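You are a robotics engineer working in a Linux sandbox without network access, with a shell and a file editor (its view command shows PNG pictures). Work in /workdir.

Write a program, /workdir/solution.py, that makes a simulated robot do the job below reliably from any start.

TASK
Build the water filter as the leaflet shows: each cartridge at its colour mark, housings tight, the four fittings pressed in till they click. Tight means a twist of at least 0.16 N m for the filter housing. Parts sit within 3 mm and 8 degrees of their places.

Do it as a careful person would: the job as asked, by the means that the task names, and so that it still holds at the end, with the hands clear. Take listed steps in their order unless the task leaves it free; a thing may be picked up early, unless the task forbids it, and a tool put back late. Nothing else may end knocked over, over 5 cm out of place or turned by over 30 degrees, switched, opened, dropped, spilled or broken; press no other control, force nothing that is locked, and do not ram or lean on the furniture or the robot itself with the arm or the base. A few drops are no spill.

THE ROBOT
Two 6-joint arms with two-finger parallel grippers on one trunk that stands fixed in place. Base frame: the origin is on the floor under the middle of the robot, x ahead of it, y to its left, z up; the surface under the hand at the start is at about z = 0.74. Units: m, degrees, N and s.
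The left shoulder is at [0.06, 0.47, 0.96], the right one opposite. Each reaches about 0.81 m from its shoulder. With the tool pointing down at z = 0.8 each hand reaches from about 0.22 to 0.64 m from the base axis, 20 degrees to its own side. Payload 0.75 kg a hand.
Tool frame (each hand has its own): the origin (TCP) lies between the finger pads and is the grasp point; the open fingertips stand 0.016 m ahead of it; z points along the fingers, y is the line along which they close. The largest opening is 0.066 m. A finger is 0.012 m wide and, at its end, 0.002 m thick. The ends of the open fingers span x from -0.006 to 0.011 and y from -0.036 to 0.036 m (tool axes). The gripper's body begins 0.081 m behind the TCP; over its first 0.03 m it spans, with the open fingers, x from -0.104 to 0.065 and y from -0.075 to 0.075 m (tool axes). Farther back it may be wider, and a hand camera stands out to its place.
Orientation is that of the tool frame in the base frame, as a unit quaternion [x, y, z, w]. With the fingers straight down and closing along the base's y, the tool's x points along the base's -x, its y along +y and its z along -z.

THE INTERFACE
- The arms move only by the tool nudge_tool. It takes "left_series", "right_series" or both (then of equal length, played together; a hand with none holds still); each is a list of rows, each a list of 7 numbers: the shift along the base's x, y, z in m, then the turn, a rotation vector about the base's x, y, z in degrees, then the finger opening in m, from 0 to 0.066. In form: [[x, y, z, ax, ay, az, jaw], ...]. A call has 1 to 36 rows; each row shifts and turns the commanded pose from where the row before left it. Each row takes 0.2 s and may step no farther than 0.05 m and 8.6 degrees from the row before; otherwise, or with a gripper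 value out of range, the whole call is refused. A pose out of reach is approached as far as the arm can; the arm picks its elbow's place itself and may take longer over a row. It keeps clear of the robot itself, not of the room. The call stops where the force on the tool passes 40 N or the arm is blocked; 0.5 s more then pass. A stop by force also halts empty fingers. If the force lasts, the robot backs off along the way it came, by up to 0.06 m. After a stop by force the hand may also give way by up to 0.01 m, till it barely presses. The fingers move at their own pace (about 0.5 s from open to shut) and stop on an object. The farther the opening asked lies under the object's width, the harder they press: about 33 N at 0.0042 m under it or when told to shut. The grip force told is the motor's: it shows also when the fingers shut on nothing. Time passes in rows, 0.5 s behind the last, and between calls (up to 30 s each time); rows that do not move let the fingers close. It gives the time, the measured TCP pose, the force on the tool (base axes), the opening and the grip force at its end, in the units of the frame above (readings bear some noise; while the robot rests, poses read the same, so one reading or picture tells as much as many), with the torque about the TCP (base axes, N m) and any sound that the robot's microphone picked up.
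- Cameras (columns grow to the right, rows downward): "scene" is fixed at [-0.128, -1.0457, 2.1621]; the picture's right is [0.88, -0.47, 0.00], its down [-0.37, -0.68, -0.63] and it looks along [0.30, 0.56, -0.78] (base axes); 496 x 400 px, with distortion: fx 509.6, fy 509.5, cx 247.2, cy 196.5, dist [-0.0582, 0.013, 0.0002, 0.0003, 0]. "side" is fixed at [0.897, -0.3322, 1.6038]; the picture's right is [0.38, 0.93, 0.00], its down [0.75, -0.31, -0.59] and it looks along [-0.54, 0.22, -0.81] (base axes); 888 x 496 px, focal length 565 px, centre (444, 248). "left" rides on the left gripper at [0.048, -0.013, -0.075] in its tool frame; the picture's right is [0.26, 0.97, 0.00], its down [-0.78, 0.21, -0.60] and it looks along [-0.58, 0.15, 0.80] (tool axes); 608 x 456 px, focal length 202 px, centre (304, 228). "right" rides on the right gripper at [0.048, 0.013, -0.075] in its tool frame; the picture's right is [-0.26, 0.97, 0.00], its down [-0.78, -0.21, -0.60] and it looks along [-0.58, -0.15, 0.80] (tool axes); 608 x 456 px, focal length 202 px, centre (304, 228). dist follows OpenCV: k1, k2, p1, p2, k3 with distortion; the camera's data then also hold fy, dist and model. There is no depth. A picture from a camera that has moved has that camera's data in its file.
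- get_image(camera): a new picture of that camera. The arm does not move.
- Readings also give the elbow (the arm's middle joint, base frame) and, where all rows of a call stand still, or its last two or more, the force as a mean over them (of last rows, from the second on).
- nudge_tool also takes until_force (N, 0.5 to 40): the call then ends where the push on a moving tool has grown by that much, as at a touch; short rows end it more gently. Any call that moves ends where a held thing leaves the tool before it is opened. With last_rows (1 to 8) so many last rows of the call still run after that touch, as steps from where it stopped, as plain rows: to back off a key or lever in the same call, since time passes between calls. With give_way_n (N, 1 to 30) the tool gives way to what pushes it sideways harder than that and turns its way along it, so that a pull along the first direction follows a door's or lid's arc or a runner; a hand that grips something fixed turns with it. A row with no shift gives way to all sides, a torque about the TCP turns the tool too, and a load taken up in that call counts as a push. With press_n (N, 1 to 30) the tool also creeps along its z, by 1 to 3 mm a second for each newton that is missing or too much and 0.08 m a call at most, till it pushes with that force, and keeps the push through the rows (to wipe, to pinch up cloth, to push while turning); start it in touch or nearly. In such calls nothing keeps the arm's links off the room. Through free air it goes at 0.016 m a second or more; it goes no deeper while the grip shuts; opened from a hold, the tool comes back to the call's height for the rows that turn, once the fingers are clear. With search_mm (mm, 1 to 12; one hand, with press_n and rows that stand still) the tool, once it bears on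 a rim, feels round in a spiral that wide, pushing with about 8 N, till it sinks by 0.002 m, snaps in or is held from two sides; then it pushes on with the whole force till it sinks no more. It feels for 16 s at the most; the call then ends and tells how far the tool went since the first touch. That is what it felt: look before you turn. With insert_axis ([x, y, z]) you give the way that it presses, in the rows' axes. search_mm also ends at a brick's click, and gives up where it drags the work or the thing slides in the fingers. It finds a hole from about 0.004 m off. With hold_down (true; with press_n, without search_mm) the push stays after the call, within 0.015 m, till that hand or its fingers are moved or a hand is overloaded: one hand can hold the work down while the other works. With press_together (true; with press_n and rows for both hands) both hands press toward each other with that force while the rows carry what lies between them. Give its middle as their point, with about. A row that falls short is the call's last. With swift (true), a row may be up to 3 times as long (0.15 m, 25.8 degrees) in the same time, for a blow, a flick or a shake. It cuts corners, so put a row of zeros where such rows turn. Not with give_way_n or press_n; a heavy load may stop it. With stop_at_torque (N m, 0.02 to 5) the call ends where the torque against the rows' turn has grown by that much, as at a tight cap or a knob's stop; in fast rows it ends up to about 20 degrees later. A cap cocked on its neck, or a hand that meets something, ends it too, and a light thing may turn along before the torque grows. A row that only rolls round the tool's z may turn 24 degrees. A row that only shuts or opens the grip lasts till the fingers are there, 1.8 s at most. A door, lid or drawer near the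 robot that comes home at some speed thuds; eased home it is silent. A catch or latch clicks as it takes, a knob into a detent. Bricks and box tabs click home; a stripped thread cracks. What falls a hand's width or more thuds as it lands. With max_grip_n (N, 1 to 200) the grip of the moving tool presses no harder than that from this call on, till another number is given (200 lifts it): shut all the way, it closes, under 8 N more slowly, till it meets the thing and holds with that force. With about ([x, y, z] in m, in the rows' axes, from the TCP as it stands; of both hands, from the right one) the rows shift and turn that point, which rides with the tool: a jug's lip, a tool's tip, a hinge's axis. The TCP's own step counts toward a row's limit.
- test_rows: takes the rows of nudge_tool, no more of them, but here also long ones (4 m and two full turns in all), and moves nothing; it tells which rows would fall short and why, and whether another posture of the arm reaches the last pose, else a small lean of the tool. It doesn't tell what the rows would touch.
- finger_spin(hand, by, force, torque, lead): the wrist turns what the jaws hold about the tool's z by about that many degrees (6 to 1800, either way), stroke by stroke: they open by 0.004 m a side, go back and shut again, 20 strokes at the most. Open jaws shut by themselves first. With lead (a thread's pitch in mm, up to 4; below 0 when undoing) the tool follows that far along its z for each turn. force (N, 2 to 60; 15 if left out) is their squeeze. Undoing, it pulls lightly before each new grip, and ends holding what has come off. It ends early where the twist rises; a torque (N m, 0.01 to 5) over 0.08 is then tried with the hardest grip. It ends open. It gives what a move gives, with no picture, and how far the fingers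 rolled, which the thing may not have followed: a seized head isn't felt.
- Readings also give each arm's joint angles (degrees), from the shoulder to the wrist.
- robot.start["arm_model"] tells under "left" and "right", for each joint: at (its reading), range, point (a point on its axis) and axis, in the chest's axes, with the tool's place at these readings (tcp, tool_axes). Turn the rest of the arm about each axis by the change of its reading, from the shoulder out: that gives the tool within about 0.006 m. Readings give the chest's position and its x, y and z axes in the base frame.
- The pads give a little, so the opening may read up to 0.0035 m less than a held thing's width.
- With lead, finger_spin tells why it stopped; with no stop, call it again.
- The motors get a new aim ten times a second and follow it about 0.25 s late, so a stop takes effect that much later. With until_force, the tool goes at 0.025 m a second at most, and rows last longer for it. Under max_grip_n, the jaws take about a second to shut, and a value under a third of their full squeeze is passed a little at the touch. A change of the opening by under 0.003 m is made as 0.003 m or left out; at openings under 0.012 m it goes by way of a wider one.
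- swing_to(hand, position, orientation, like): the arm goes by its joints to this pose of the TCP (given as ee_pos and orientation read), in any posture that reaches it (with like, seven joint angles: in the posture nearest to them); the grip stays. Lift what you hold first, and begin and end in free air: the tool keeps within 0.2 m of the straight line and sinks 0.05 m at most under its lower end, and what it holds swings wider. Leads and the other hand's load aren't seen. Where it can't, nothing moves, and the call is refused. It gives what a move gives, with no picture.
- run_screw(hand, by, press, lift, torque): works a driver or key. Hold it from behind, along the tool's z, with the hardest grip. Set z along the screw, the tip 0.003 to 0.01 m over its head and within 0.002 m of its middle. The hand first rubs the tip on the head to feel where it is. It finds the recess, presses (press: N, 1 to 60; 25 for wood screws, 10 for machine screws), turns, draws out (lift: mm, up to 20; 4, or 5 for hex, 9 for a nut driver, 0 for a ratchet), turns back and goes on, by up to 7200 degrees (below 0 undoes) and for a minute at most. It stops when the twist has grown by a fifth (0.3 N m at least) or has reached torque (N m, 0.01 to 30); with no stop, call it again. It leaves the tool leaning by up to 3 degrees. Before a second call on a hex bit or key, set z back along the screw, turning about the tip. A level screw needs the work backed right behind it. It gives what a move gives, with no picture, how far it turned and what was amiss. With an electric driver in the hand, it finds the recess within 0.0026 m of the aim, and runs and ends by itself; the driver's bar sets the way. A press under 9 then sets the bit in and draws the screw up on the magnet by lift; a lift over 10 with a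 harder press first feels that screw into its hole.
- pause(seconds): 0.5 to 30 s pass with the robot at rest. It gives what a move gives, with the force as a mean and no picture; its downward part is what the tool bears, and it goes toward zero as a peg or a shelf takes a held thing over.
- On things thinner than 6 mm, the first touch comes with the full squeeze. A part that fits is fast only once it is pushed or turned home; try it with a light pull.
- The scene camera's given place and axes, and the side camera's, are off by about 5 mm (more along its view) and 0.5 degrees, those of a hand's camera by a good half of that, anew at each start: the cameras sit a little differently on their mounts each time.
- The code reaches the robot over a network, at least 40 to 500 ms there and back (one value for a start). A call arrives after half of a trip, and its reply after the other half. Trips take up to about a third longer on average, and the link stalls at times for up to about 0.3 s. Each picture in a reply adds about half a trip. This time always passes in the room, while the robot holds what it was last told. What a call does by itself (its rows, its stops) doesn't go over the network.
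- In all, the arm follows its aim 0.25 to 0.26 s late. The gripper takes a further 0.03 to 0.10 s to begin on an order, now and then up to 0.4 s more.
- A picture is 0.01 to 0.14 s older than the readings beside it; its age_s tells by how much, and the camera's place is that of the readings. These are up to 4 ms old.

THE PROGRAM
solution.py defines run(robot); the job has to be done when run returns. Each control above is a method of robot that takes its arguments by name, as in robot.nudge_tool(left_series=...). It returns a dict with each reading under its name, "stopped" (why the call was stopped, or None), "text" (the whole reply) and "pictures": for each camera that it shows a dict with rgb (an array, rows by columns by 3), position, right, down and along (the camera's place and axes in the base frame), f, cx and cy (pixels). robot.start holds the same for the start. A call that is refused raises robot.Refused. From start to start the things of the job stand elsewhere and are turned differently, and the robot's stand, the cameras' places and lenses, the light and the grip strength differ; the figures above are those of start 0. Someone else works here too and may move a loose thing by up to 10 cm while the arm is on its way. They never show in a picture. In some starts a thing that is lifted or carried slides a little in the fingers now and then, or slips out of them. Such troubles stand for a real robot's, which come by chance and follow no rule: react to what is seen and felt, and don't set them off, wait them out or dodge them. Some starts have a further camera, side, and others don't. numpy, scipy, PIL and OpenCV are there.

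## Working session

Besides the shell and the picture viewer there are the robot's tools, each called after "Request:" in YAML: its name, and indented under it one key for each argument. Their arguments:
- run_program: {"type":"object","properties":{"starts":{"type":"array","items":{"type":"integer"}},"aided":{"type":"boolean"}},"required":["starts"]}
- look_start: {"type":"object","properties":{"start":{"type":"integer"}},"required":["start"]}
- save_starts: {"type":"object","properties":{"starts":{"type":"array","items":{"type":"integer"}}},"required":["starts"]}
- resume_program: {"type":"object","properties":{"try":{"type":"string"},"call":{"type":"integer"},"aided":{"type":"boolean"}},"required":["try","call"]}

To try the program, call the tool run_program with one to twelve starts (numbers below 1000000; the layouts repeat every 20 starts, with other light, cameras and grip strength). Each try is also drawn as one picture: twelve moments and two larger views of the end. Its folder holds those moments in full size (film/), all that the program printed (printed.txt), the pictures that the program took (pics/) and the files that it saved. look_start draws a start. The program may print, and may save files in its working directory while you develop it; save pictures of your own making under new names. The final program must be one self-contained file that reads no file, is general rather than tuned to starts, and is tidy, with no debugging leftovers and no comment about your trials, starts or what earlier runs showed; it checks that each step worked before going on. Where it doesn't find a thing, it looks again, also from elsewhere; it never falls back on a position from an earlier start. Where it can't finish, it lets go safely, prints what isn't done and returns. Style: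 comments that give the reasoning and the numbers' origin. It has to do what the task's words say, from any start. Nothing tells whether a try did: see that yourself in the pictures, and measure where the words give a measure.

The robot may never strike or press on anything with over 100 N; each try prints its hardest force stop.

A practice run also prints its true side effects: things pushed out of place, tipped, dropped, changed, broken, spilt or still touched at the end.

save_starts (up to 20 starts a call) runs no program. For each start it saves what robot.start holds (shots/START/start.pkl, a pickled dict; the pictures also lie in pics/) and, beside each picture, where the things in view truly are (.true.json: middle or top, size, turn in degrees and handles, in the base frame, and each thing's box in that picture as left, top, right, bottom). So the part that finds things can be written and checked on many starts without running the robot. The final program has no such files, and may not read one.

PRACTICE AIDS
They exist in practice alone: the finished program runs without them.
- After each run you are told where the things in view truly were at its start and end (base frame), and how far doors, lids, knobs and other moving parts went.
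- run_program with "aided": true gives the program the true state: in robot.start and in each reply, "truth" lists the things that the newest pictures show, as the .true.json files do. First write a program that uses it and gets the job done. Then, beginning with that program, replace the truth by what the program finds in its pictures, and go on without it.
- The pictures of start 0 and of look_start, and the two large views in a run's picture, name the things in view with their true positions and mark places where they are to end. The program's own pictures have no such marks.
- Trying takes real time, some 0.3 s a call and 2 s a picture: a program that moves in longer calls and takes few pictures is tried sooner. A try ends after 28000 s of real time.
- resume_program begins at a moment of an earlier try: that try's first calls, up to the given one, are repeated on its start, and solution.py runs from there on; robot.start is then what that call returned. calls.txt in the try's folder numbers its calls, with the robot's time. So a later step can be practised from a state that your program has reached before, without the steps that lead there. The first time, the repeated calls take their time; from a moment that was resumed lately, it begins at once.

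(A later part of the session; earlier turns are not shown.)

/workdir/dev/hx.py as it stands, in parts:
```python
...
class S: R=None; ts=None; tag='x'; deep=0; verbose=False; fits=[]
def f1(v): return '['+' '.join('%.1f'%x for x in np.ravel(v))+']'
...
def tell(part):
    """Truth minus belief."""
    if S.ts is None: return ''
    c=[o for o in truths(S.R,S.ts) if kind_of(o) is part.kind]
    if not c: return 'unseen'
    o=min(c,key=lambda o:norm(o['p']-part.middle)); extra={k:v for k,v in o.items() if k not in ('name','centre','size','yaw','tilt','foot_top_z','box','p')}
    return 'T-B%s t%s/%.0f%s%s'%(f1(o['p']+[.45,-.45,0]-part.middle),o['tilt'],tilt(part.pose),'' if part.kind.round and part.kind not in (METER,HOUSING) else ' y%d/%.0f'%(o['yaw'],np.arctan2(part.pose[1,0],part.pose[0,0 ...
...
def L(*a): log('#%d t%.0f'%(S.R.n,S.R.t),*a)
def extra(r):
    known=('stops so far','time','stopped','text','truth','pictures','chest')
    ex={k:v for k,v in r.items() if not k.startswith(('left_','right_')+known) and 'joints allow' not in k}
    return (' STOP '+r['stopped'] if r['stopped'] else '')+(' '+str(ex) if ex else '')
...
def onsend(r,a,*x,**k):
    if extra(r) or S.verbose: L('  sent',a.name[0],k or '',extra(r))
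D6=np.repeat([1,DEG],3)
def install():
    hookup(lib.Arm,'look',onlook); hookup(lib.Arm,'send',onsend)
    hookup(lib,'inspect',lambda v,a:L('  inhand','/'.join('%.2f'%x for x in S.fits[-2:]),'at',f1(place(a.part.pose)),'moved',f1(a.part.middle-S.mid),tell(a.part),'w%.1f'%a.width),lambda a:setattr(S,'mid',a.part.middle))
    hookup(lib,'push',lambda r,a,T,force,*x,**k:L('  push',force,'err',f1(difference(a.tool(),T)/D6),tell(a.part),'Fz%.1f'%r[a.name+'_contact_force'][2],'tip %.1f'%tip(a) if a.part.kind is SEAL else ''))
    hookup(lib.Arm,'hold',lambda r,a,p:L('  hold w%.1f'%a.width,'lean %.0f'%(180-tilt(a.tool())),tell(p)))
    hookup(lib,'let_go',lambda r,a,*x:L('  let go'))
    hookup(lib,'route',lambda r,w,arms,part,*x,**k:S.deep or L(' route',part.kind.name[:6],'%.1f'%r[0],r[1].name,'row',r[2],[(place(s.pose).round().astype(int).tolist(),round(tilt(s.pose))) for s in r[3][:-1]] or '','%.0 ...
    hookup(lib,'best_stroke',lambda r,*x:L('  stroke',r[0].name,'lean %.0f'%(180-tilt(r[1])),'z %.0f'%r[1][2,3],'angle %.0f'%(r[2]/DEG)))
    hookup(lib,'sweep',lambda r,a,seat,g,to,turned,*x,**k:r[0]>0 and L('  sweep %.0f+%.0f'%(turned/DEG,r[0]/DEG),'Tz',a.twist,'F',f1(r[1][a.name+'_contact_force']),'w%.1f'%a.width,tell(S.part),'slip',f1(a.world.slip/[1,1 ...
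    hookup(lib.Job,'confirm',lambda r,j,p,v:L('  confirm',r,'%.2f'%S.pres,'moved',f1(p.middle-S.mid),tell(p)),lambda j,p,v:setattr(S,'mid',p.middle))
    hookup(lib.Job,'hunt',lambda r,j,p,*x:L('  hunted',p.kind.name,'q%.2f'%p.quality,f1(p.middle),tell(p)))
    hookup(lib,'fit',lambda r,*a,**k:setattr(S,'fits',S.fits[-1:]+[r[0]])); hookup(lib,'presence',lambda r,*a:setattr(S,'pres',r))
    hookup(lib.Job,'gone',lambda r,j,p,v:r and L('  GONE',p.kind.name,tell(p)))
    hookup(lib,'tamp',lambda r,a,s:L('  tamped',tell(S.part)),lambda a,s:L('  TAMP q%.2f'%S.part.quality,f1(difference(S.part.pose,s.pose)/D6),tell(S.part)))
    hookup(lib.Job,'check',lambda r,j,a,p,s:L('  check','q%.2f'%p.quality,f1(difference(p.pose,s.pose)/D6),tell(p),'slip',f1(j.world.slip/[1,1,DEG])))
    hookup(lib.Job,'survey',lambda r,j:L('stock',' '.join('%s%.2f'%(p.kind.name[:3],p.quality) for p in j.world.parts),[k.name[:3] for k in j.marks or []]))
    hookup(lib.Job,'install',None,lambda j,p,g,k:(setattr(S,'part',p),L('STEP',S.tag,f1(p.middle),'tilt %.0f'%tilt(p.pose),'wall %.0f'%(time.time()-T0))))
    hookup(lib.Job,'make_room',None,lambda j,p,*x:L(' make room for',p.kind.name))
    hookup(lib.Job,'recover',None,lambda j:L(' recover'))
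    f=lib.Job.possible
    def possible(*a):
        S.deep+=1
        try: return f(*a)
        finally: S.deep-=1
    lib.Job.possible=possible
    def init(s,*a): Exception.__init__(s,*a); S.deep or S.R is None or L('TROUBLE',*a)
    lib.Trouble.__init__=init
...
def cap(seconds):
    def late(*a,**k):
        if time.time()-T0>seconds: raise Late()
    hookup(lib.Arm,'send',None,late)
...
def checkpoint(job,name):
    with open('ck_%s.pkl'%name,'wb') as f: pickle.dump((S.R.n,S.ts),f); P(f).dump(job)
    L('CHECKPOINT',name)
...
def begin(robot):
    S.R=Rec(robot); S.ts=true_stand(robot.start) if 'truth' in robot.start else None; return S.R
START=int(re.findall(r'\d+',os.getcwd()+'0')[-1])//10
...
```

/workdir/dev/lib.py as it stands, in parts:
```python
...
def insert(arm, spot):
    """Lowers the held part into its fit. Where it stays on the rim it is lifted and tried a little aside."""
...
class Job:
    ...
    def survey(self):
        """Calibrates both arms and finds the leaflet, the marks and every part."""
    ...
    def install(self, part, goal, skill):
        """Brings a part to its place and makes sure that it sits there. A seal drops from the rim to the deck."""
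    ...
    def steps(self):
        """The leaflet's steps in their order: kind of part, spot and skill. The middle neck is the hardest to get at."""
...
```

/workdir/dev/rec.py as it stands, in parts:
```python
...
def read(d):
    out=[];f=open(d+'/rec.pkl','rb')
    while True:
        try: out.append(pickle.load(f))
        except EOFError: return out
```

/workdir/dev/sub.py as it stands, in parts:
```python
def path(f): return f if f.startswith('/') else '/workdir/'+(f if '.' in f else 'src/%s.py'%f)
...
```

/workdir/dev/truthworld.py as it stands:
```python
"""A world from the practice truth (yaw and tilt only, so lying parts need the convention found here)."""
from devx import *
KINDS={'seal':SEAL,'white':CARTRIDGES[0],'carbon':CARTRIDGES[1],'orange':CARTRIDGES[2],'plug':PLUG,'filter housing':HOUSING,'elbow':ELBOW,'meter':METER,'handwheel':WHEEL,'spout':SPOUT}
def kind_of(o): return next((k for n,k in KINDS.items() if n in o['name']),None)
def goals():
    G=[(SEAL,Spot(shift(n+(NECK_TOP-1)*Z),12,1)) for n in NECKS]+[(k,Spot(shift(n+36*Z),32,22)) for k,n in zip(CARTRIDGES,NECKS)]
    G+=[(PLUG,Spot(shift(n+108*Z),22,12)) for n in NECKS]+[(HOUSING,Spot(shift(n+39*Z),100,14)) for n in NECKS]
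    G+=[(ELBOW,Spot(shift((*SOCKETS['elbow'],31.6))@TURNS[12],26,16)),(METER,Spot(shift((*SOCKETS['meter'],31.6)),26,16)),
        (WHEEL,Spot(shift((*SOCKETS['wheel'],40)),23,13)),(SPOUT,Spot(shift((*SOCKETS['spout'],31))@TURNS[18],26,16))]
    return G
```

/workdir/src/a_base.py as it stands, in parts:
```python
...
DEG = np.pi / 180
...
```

```bash
cd /workdir && cat src/g_sight.py
```

```text
# ------------------------------------------------------------- finding things
SIGHT = 520.0                                                          # a hand camera's useful range


def find_board(views):
    """The robot's base in the work frame, to about 15 mm, and the share of all green that the board explains."""
    def level(x, y, z):
        return np.stack(np.broadcast_arrays(np.arange(*x, 5.0)[:, None], np.arange(*y, 5.0), z), -1)

    table, patch, green = level((0, 1000), (-900, 900), 740 - TABLE), level((-140, 350), (-500, 500), 0), 0
    for view in views:
        r, g, b = np.moveaxis(sample(cv2.GaussianBlur(view.image, (0, 0), 1), view.project(table)), -1, 0)
        green = green + np.float32(view.shows(table) & (g > 1.06 * r + 0.01) & (g > 1.1 * b + 0.01))
    fits = []
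    for yaw in range(-20, 21):
        local = spin(turn(Z, -yaw * DEG), patch)
        bare = np.float32((slab(local, BOARD, 0, 1) < 0) & (slab(local, MANIFOLD, 24.5, 1) > 0))
        score = cv2.matchTemplate(green, cv2.GaussianBlur(bare, (0, 0), 2), cv2.TM_CCORR)
        origin = table[np.unravel_index(score.argmax(), score.shape)] - patch[0, 0]
        fits.append((invert(shift(origin) @ turn(Z, yaw * DEG)), score.max() / max(green.sum(), 1) - 2e-4 * yaw ** 2))
    return max(fits, key=lambda fit: fit[1])


def find_leaflet(world, views):
    """Places the leaflet, which stands close behind the work, by its white sheet's edges against the table."""
    width, height, _ = LEAFLET
    share = np.linspace(0.02, 0.98, 30)[:, None]
    edges = np.vstack([(share - 0.5) * width * Y, share * height / 2 * Z + width / 2 * Y, share * height / 2 * Z - width / 2 * Y])
    for span, widths in ((25, (8, 5, 3)), (10, (4, 2)), (4, (2, 1))):
        pose, rows = world.leaflet, []
        points, along, outward = carry(pose, edges), *(spin(pose, np.repeat(v, 30, 0)) for v in ([Y, Z, Z], [-Z, Y, -Y]))
        for view in views:
            seen = view.sees(points)
            if seen.any():
                pixels, normal, gain = view.across(points[seen], along[seen], outward[seen])
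                steps, tints = profiles(view.tints, pixels, normal, span)
                rows.append((*peaks(steps, gaussian_filter1d(tints[..., 0] - tints[..., 1], 1.5, axis=1, order=1) / 0.03),
                             np.c_[gain[:, :2], np.cross(points[seen] - place(pose), gain)[:, 2]]))
        x = align(*map(np.concatenate, zip(*rows)), np.zeros(3), np.diag([15, 15, 3 * DEG]) ** 2, widths, 500)[1]
        world.leaflet = moved(pose, (x[0], x[1], 0, 0, 0, x[2]))


def likeness(tints, colours):
    """How much tints look like colours, from 0 to 1."""
    miss = (tints - MEANS[colours]) / SPREADS[colours]
    return 1 / (1 + (dot(miss, miss) / 10) ** 2)


def balance(view, world, gain):
    """Gives the view its tints. The gain that it returns serves for a later view that shows too little board."""
    points = np.stack(np.broadcast_arrays(np.arange(-33, 245, 14.0)[:, None], np.arange(-410, 411, 14.0), 0), -1).reshape(-1, 3)
    points = points[(world.block(points, np.inf) > 3) & (norm(points - view.eye) < 500)]
    image = cv2.GaussianBlur(view.image, (0, 0), 0.6)
    colours = sample(image, view.project(points)[None])[0][view.sees(points, world)]
    colours = colours[colours[:, 1] > 1.08 * colours[:, ::2].max(1)]
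    if len(colours) > 20:
        gain = GREEN / np.median(colours, axis=0)
    logs = np.log(image * np.float32(gain) + 0.03)
    view.tints = np.dstack([logs[..., 0] - logs[..., 1], logs[..., 2] - logs[..., 1], logs.mean(2)])
    view.tints[image.min(2) > 0.88] = 0.02, -0.07, -0.05                # clipped: white, whatever the cast
    return gain


def backing(view, world, pixels):
    """The colour of the bare ground behind pixels."""
    ground = view.at_height(pixels, 0)
    deck = np.minimum(world.block(ground), world.block(view.at_height(pixels, DECK), np.inf)) < 0
    return np.select([deck, slab(ground, BOARD, 0, 1) < 0], [COLOURS.index('white'), COLOURS.index('board')], COLOURS.index('wood'))


def backdrop(view, world):
    """For every other pixel: where its ray meets the board's level, how unlike the bare ground it looks, its weight."""
    pixels = np.stack(np.meshgrid(*(np.arange(0, size, 2.0) for size in view.size)), -1)
    ground, sheet = view.at_height(pixels, 0), invert(world.leaflet)
    eye, local = carry(sheet, view.eye), carry(sheet, ground)
    through = eye + (local - eye) * (eye[0] / np.minimum(eye[0] - local[..., :1], -1e-3))
    leaflet = (local[..., 0] > -9) & (np.abs(through[..., 1]) < LEAFLET[0] / 2 + 4)
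    known = (ground[..., 0] > -62) & (norm(ground[..., :2]) < 700) & ~leaflet      # the table's front edge is at -70
    colours = backing(view, world, pixels)
    usual = likeness(view.tints[::2, ::2], colours)
    usual[(colours == COLOURS.index('wood')) & (view.image[::2, ::2, :2].min(2) > 0.96)] = 1       # glare
    usual[cv2.morphologyEx(np.uint8(colours), cv2.MORPH_GRADIENT, np.ones((3, 3))) > 0] = 1        # borders
    return np.float32(ground), np.float32((1 - usual) * known), np.float32(0.3 + 0.7 * known)


class Evidence:
    """What a view, at half its size, says for and against each colour of a part that is not among the known things."""

    def __init__(self, view, world, part):
        view.backdrop = view.backdrop or backdrop(view, world)
        self.view, (self.ground, unusual, weight) = view, view.backdrop
        covered = np.zeros(unusual.shape, np.uint8)
        for thing in world.riders + world.parts:
            if thing is not part and view.shows(thing.middle, -150):
                for piece in thing.shape.solid:
                    corners = view.project(carry(thing.pose, piece.hull)).clip(-2000, 2000) / 2
                    cv2.fillConvexPoly(covered, cv2.convexHull(corners.round().astype(np.int32)), 1)
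        centres, radii = view.fingers
        sizes = 0.6 * view.focal[0] * (radii + 2) / norm(centres - view.eye)
        for pixel, size in zip((view.project(centres) / 2).clip(-2000, 2000).astype(int).tolist(), sizes):
            cv2.circle(covered, pixel, int(size), 1, -1)
        self.bare = weight * (1 - cv2.dilate(covered, np.ones((2, 2), np.uint8)))
        self.colours = np.unique(part.shape.colours)
        like = np.dstack([likeness(view.tints[::2, ::2], colour) for colour in self.colours])
        self.pro, self.contra = like * (unusual * self.bare)[..., None], (1 - like) * self.bare[..., None]

    def weigh(self, shape, poses):
        """For each pose, the sum of the evidence and of its weight."""
        eyes = carry(invert(poses), self.view.eye) - shape.middle
        directions = (eyes @ DIRECTIONS.T).argmax(1)
        points, colours = (table[directions] for table in shape.probes)
        x, y = np.moveaxis((self.view.project(carry(poses, points)) / 2 + 0.5).clip(-1, 999).astype(int), -1, 0)
        inside = (x >= 0) & (y >= 0) & (x < self.bare.shape[1]) & (y < self.bare.shape[0])
        at = y * inside, x * inside, np.searchsorted(self.colours, np.arange(len(COLOURS)))[colours]
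        pro, contra, bare = self.pro[at] * inside, self.contra[at] * inside, self.bare[at[:2]] * inside
        weight = np.minimum(200 / norm(eyes), 1.3) ** 2 / SPOTS
        telling = TELLING[colours[:, :SPOTS]] / TELLING[colours[:, :SPOTS]].mean(1, keepdims=True)
        return weight * (dot(telling, (pro - contra)[:, :SPOTS]) - 1.8 * pro[:, SPOTS:].sum(1)), weight * dot(telling, bare[:, :SPOTS])


def colour_score(evidence, shape, poses):
    total, middles = np.zeros((2, len(poses))), carry(poses, shape.middle)
    for one in evidence:
        near = one.view.shows(middles, -30) & (norm(middles - one.view.eye) < SIGHT)
        total[:, near] += one.weigh(shape, poses[near])
    return total[0] / (total[1] + 0.25)


def guesses(world, evidence, kind, zone):
    """Likely resting poses in the zone: random ones that put a spot of the part on a pixel of its colour, then bred."""
    shape, rng, rests = kind.shape, world.rng, np.array([rest for rest, _ in kind.rests])

    def best(poses, count):
        scores = colour_score(evidence, shape, poses) - 9 * ~zone(carry(poses, shape.middle))
        marks, kept = carry(poses, kind.marks), []
        while len(kept) < count and scores.max(initial=-1) > -0.3:
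            kept.append(scores.argmax())
            twins = carry(poses[kept[-1]] @ kind.symmetry[::24], kind.marks)
            gaps = norm(marks[:, None] - twins).max(2).min(1)
            scores -= 9 * (gaps < 10) + 0.6 / count * (gaps < 3 * shape.radius)                # keeps them varied
        return poses[kept]

    poses = np.zeros((0, 4, 4))
    for one in evidence:
        for colour, pro in zip(one.colours, np.moveaxis(one.pro, 2, 0)):
            chance = np.float64(pro ** 2 * (pro > 0.3) * zone(one.ground, 100) * (norm(one.ground - one.view.eye) < SIGHT)).ravel()
            count = int(min(3 * chance.sum(), 6000 / len(evidence) ** 0.5 / len(one.colours)))
            if count:
                pixels = 2.0 * np.c_[np.unravel_index(rng.choice(len(chance), count, p=chance / chance.sum()), pro.shape)[::-1]]
                attitude = turn(Z, rng.uniform(0, 2 * np.pi, count)) @ rests[rng.integers(len(rests), size=count)]
                spots = spin(attitude, rng.choice(shape.skin[shape.colours == colour], (count, 1)))[:, 0]
                heights = spots[:, 2] - (attitude[:, 2, :3] @ shape.feet.T).min(1)
                heights += world.floor(one.view.at_height(pixels, heights))
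                poses = np.r_[poses, shift(one.view.at_height(pixels, heights) - spots) @ attitude]
    for count, size in ((60, 6), (30, 4), (16, 2.5), (12, 1.5)):
        poses = np.repeat(best(poses, count), 25, axis=0)
        if not len(poses):
            return poses
        steps = size * rng.standard_normal((len(poses), 3)) * (np.arange(len(poses)) % 25 > 0)[:, None]
        middles = carry(poses, shape.middle)
        poses = resting(world, shape, shift(middles + steps * [1, 1, 0]) @ turn(Z, steps[:, 2] * 2.5 * DEG) @ shift(-middles) @ poses)
    poses = best(poses, 8)
    scores = colour_score(evidence, shape, poses)
    return poses[scores > scores.max(initial=-1) - 0.25]


def doubt(frame, pose, shifts, turns):
    """The covariance of a pose that may have shifted along a frame's axes and turned (degrees) about them."""
    slope = block_diag(frame[:3, :3], frame[:3, :3])
    slope[:3, 3:] = np.cross(frame[:3, :3].T, place(pose) - place(frame)).T
    return slope @ np.diag(np.r_[shifts, np.array(turns) * DEG] ** 2) @ slope.T


def fit(world, views, part, prior, spread, sizes, creases=False):
    """Moves a pose till the part's outline lies on edges that have its colour inside; sizes are how far (mm) to look.

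    Gives the share of the outline that fits, the pose and its covariance.
    """
    pose, lenient = prior, [COLOURS.index('chrome'), COLOURS.index('clear')]
    for size in sizes:
        rows = []
        for view in views:
            points, along, outward, colours = part.shape.outline(carry(invert(pose), view.eye), creases)
            points = carry(pose, points)
            seen = view.sees(points, world, [part])
            if seen.sum() > 4:
                scale = view.focal[0] / norm(points[seen] - view.eye).mean()
                pixels, normal, gain = view.across(points[seen], spin(pose, along[seen]), spin(pose, outward[seen]))
                steps, values = profiles(view.image, pixels, normal, max(int(size * scale), 1) + 3)
                strength = norm(2 * gaussian_filter1d(np.sqrt(values), 1.5, axis=1, order=1)) / 0.04
                tints = profiles(view.tints, pixels, normal, steps[-1] + 2)[1]
                like = likeness(tints, colours[seen, None])
                gate = (0.15 + 0.85 * like[:, :-8]) * (1 - 0.4 * like[:, 8:])
                # Chrome and clear walls have no colour to go by, only the plain ground outside them.
                plain = likeness(tints[:, 8:], backing(view, world, pixels)[:, None])
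                gate = np.where(np.isin(colours[seen, None], lenient), 0.35 + 0.65 * plain, gate)
                gate[colours[seen] < 0] = 0.8
                found, weight = peaks(steps, strength, gate)
                unit_size = max(scale * size / 2.5, 1)
                rows.append((found / unit_size, weight, np.c_[gain, np.cross(points[seen] - place(pose), gain)] / unit_size))
        if not rows:
            return 0.0, prior, spread
        columns = [np.concatenate(column) for column in zip(*rows)]
        _, x, information, matched = align(*columns, difference(prior, pose), spread, (1.5, 1), 300 * (size > 4))
        pose = moved(pose, x)
    return matched.sum() / (len(matched) + 5), pose, np.linalg.inv(information / 3 + np.linalg.inv(spread))


def judge(world, evidence, part, guess, spread, sizes):
    """Fits a part near a guess. Gives (quality, pose, covariance); quality adds up its outline's fit and its colours'."""
    middle = carry(guess, part.shape.middle)
    views = sorted((one.view for one in evidence if one.view.shows(middle, -30)), key=lambda view: norm(view.eye - middle))[:5]
    _, pose, spread = fit(world, views, part, guess, spread, sizes)
    share = fit(world, views, part, pose, spread / 99, (1.8,), creases=True)[0]
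    overlap = -world.distance(carry(pose, part.shape.skin), without=[part], limit=0).min()
    return share + colour_score(evidence, part.shape, pose[None])[0] - 0.1 * max(overlap - 2.5, 0), pose, spread


def standing(world, holder, yaw):
    """The pose of a part whose stem is in a holder. It leans to its heavy side in the loose ones on the board."""
    return holder_spot(world, holder, yaw).pose @ about(8 * Z, Y, (0.5 if holder[2] else 4) * DEG)


def find(world, views, part, hints, zone=None):
    """The best judged of the hinted poses, and of those in which a part may rest in the zone or stand in a holder."""
    evidence, best = [Evidence(view, world, part) for view in views], (-1, part.pose, part.spread)
    if zone:
        hints = chain(hints, guesses(world, evidence, part.kind, zone),
                      [standing(world, holder, yaw) for holder in part.kind.holders
                       for yaw in TURNS[::1 if part.kind is SPOUT else 99] if zone(np.array(holder[:3]))])
    for guess in hints:
        # Mostly a part lies flat, which pins its height and tilt; it may also lean, as on the board's edge.
        for lean, handicap in ((0.2, 0), (6, 0.07)):
            spread = doubt(shift(carry(guess, part.shape.middle)), guess, (3, 3, lean / 2), (lean, lean, 8))
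            quality, pose, spread = judge(world, evidence, part, guess, spread, (6, 2.5, 1.2))
            if quality - handicap > best[0]:
                best = quality - handicap, pose, spread
            if quality > 1.2 or quality < best[0] - 0.4:
                break
    return best


def presence(world, view, part):
    """How well the part's outline fits where it is thought to be; nil if it fits clearly better a little way off."""
    evidence, scores = [Evidence(view, world, part)], []
    for reach, sizes in ((1, (5, 2.5, 1.2)), (10, (20, 10, 5, 2.5, 1.2))):
        spread = part.spread + doubt(shift(part.middle), part.pose, (reach, reach, 0.2), (0.5, 0.5, 1 + reach))
        share, pose, _ = fit(world, [view], part, part.pose, spread, sizes)
        scores.append(share + 0.2 * colour_score(evidence, part.shape, pose[None])[0])
    return scores[0] * (scores[0] > scores[1] - 0.15)


def read_dial(world, views, meter):
    """The turn about its axis that makes the arcs of the meter's scale fit; none if they are not to be read."""
    ring = circle((0, 0, 36.1), 10.7, 180)[0]
    angle = wrap(np.arctan2(ring[:, 1], ring[:, 0])) / DEG                # 0 is the dial's top
    arcs = np.select([np.abs(angle[:, None]) > 132, angle[:, None] > -30, angle[:, None] > -78],
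                     [(0, 0), (-0.5, -0.3), (0.1, -0.7)], (0.7, 0))      # tints: blank, green, yellow, red
    turned = np.stack([np.roll(arcs - arcs.mean(0), k, axis=0) for k in range(180)])
    # The dial's place is sought along with its turn: 1 mm off would read as 5 degrees.
    offsets = np.array(list(product(*[np.arange(-3, 3.1, 0.5)] * 2, [0])))
    points = ring * np.linspace((0.85, 0.85, 1), (1.15, 1.15, 1), 5)[:, None] + offsets[:, None, None]
    score, total = np.zeros(180), 1e-6
    for view in views:
        eye = carry(invert(meter.pose), view.eye) - 36 * Z
        seen = view.sees(carry(meter.pose, ring), world, [meter])
        if unit(eye)[2] > 0.3 and seen.mean() > 0.7:
            tints = sample(view.tints, view.project(carry(meter.pose, points.reshape(-1, 180, 3))))
            tints = tints.reshape(points.shape).mean(1)[..., :2]
            tints = (tints - tints[:, seen].mean(1, keepdims=True)) * seen[:, None]
            matches = np.tensordot(tints, turned, ((1, 2), (1, 2))) / np.linalg.norm(turned[0])
            best, weight = matches.max(1).argmax(), unit(eye)[2] * (200 / norm(eye)) ** 3
            score += weight * matches[best] / np.linalg.norm(tints[best])
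            total += weight
    legible = score.max() / total > 0.6
    meter.oriented |= legible
    return turn(Z, legible * (2 * score.argmax() - 1) * DEG)


def read_marks(world, views):
    """The kinds of cartridge for the necks, by the coloured squares on the manifold's front; None if unclear."""
    tints = []
    for neck in NECKS:
        square = carry(world.manifold, np.array([(MANIFOLD[0][0], neck[1] + 26 + y, 16.5 + z) for y in (-2, 2) for z in (-2, 2)]))
        sizes = np.array([np.ptp(view.project(square), axis=0).prod() * view.sees(square, world).all()
                          * (unit(square[0] - view.eye)[0] > 0.25) for view in views])
        best = [views[k] for k in np.argsort(-sizes)[:3] if sizes[k] > 0]
        if not best:
            return None
        tints.append(np.median([sample(view.tints, view.project(square)[None])[0].mean(0) for view in best], axis=0))
    red, blue, bright = np.array(tints).T
    orange = np.argmax(red - blue)
    black, white = sorted({0, 1, 2} - {orange}, key=lambda k: bright[k])
    if np.ptp(red - blue) < 0.4 or bright[white] - bright[black] < 0.3:
        return None
    return [CARTRIDGES[[white, black, orange].index(k)] for k in range(3)]
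```

```bash
cd /workdir && python3 - <<'E'
s=open('dev/hx.py').read()
s=s.replace("""    if extra(r) or S.verbose: L('  sent',a.name[0],k or '',extra(r))""","""    if extra(a.reply) or S.verbose: L('  sent',a.name[0],k or '',extra(a.reply))""")
s=s.replace("""'Fz%.1f'%r[a.name+'_contact_force'][2]""","""'Fz%.1f'%a.reply[a.name+'_contact_force'][2]""")
s=s.replace("""r[0]>0 and L('  sweep %.0f+%.0f'%(turned/DEG,r[0]/DEG),'Tz',a.twist,'F',f1(r[1][a.name+'_contact_force'])""","""r>0 and L('  sweep %.0f+%.0f'%(turned/DEG,r/DEG),'Tz',a.twist,'F',f1(a.reply[a.name+'_contact_force'])""")
s=s.replace("""lambda r,a,s:L('  tamped',tell(S.part)),lambda a,s:L(""","""lambda r,a,s,f:L('  tamped',f,tell(S.part)),lambda a,s,f:L(""")
open('dev/hx.py','w').write(s)
E
cat dev/devx.py | head -80; cat dev/build.py; cat src/a_base.py | head -60
```

```text
"""Practice helpers."""
import re,sys,pickle,time,json,glob
sys.path.insert(0,'/workdir/dev')
import lib
from lib import *
np.set_printoptions(precision=2,suppress=True,linewidth=220)
class Rec:
    def __init__(s,robot,n=0):
        s._r=robot; s.start=robot.start; s.Refused=robot.Refused; s.f=open('rec.pkl','wb'); s.n=n; s.truth={}; s.t=0; s._d('start',{},robot.start)
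    def _d(s,n,kw,r):
        r2=dict(r); r2['pictures']={k:{a:b for a,b in v.items() if a!='rgb'} for k,v in r.get('pictures',{}).items()}
        s.t=r.get('time',s.t); s.last=r
        pickle.dump((n,kw,r2,s.n),s.f); s.f.flush()
    def __getattr__(s,n):
        if n.startswith('_'): raise AttributeError(n)
        def call(**kw):
            r=getattr(s._r,n)(**kw); s.n+=1; s._d(n,kw,r); return r
        return call
    def __reduce__(s): return (int,(s.n,))
LOG=None
def log(*a):
    global LOG
    if LOG is None: LOG=open('log.txt','w')
    print(*a,file=LOG,flush=True)
def things(r):
    t=r['truth']; return t['things'] if isinstance(t,dict) else t
def true_stand(r):
    S={tuple(o['centre']) for o in things(r) if o['name']=='housing seal'}; assert len(S)==3
    c=np.mean(list(S),0)*1000; return shift([-c[0],-c[1],-751])
def ori(az,tilt,roll=0,p=(0,0,0)):
    return shift(p)@turn(Z,az*DEG)@turn(Y,(180-tilt)*DEG)@turn(Z,roll*DEG)
def jmove(a,T,**kw):
    q=a.joints(T); assert np.isfinite(q).all(),'reach'
    return a.follow(np.linspace(a.q,q,30)[1:],**kw)
def bearing(a,p): d=np.array(p)-place(a.base()); return np.arctan2(d[1],d[0])/DEG
def st(a,T=None):
    r=a.reply;h=a.name;s='#%d t%.0f %s '%(a.robot.n,r['time'],h[0])
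    if T is not None: d=difference(a.tool(),T); s+='err %s %s '%(d[:3].round(1),(d[3:]/DEG).round(1))
    else: s+='at %s '%place(a.tool()).round(1)
    s+='lag%s F%s Tz%.2f w%.1f g%.0f'%(((inverse(a.aim)-a.aim_for(a.q,0))/DEG).round(1),a.force.round(0),r[h+'_wrist_torque'][2],a.width,r[h+'_finger_force'])
    s=re.sub(r' +',' ',s).replace('[ ','[').replace(' ]',']').replace('. ',' ').replace('.]',']')
    known=('stops so far','time','stopped','text','truth','pictures','chest')
    ex={k:v for k,v in r.items() if not k.startswith(('left_','right_')+known) and 'joints allow' not in k}
    return s+(' STOP '+r['stopped'] if r['stopped'] else '')+(' '+str(ex) if ex else '')
def save(R,name,obj): pickle.dump((R.n,obj),open('ck_%s.pkl'%name,'wb')); log('CHECKPOINT',name,R.n)
def tr(R,stand,*names):
    return [(o['name'],carry(stand,np.array(o['centre'])*1000).round(1).tolist(),o['tilt'],o['yaw']) for o in things(R.last) if any(n in o['name'] for n in names)]
def park(a): a.follow(np.linspace(a.q,PARK,30)[1:])
def truths(R,stand): return [dict(o,p=carry(stand,np.array(o['centre'])*1000)) for o in things(R.last)] if 'truth' in R.last else []
def keep(R,v,name,stand):
    pickle.dump((name,v.pose,v.tool,(v.image*255+.5).astype(np.uint8),truths(R,stand),v.fingers),open('v_%03d_%s.pkl'%(R.n,name),'wb'))
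def loadview(f):
    name,pose,tool,rgb,T,*more=pickle.load(open(f,'rb')); v=View(dict(rgb=rgb,f=202.5,cx=304,cy=228),pose); v.tool=tool; v.things=T; v.name=name; v.rgb=rgb
    c,r=hand_balls(tool,66); v.fingers=more[0] if more else (c[:2*len(FINGER)],r[:2*len(FINGER)])
    return v
def boot(robot):
    R=Rec(robot); stand,share=find_board([View(p,camera_pose(p)) for c,p in robot.start['pictures'].items() if c in ('scene','side')])
    W=World(stand); A={h:Arm(R,h,W) for h in SIDES}; ts=true_stand(robot.start); V=[]
    for h,a in A.items(): v=a.look(); f=a.sight_fingers(v); log(h,'share %.2f fing %.2f'%(v.share,f)); park(a)
    for h,a in A.items():
        s=SIDES[h]
        for p,az,tilt,roll in SURVEY:
            for back in range(0,200,20):
                T=shift(-back*unit((np.array(p)*[1,s,1]-place(a.base()))*[1,1,0]))@hand_pose(a,np.array(p)*[1,s,1],az*s,tilt,roll*s)
                if slack(a.joints(T))>0: break
            else: log('skip',p); continue
            jmove(a,T); v=a.look(); f=a.sight_fingers(v); log(st(a,T),back,'share %.2f fing %.2f'%(v.share,f)); keep(R,v,'survey'+h[0],ts); V.append(v)
        park(a)
    return R,ts,W,A,V
def resume(robot,f):
    n,(W,A,*more)=pickle.load(open('/workdir/runs/'+f,'rb')); R=Rec(robot,n)
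    for a in A.values():
        a.robot=R
        if a.aim.shape==(6,):
            a.lead=np.r_[np.zeros(6), PLAY]; a.lead_spread=np.diag(np.r_[[0.03 * DEG] * 6, 0.2 * PLAY] ** 2); a.part=None; a.reset_aim()
    return (R,W,A,*more)
def recs(run):
    f=open('/workdir/runs/%s/rec.pkl'%run,'rb');o=[]
    while True:
        try:o.append(pickle.load(f))
import glob,sys
src=''.join(open(f).read().rstrip('\n')+'\n\n\n' for f in sorted(glob.glob('/workdir/src/[a-z]_*.py'))).rstrip('\n')+'\n'
open(sys.argv[1] if len(sys.argv)>1 else '/workdir/dev/lib.py','w').write(src)
from contextlib import suppress
from functools import cached_property
from itertools import chain, islice, product

import cv2
import numpy as np
from scipy.linalg import block_diag
from scipy.ndimage import gaussian_filter1d
from scipy.sparse.csgraph import dijkstra
from scipy.spatial import ConvexHull
from scipy.spatial.transform import Rotation


class Trouble(Exception):
    """A step did not work."""


# ------------------------------------------------------------------ geometry
# Lengths are in mm, angles in radians, poses are 4 x 4 matrices (or stacks of them).
DEG = np.pi / 180
X, Y, Z = np.eye(3)


def dot(a, b):
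    return np.einsum('...i,...i', a, b)


def norm(v):
    return np.sqrt(dot(v, v))


def unit(v):
    return v / np.maximum(norm(v), 1e-12)[..., None]


def wrap(angle):
    return (angle + np.pi) % (2 * np.pi) - np.pi


def shift(p):
    p = np.asarray(p, float)
    pose = np.tile(np.eye(4), p.shape[:-1] + (1, 1))
    pose[..., :3, 3] = p
    return pose


def turn(axis, angle=1.0):
    """Rotation by the vector axis * angle."""
    v = np.asarray(angle, float)[..., None] * np.asarray(axis, float)
    pose = shift(np.zeros_like(v))
    pose[..., :3, :3] = Rotation.from_rotvec(v.reshape(-1, 3)).as_matrix().reshape(v.shape + (3,))
    return pose


def invert(pose):
    out = pose.copy()
    out[..., :3, :3] = np.swapaxes(pose[..., :3, :3], -1, -2)
    out[..., :3, 3] = -np.einsum('...ji,...j->...i', pose[..., :3, :3], pose[..., :3, 3])
    return out
```

```bash
cd /workdir && python3 dev/build.py && cat > solution.py <<'E'
import sys;sys.path.insert(0,'/workdir/dev')
from hx import *
def run(robot):
    install(); cap(2300); K=START%20
    job=lib.Job(begin(robot)); S.tag='survey'; job.survey(); checkpoint(job,'0')
    plan={0:[0,3,6,9,1,4,7,10,2],5:[1,4,7,10,2,5,8,11,0],9:[2,5,8,11,0,1],11:[0,3,6,9,1,2],18:[1,0,2,4,7,10],19:[0,1,2,5,8,11]}.get(K,[12,13,14,15,0,1,2])
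    steps(job,plan)
E
python3 -c "
import sys;sys.path.insert(0,'dev')
import hx; hx.install(); print('ok')"; python3 -m pyflakes dev/lib.py 2>&1 | head; df -h /workdir | tail -1
```

```text
ok
python3.13: No module named pyflakes
/dev/vda        252G  5.6G   76G   7% /
```

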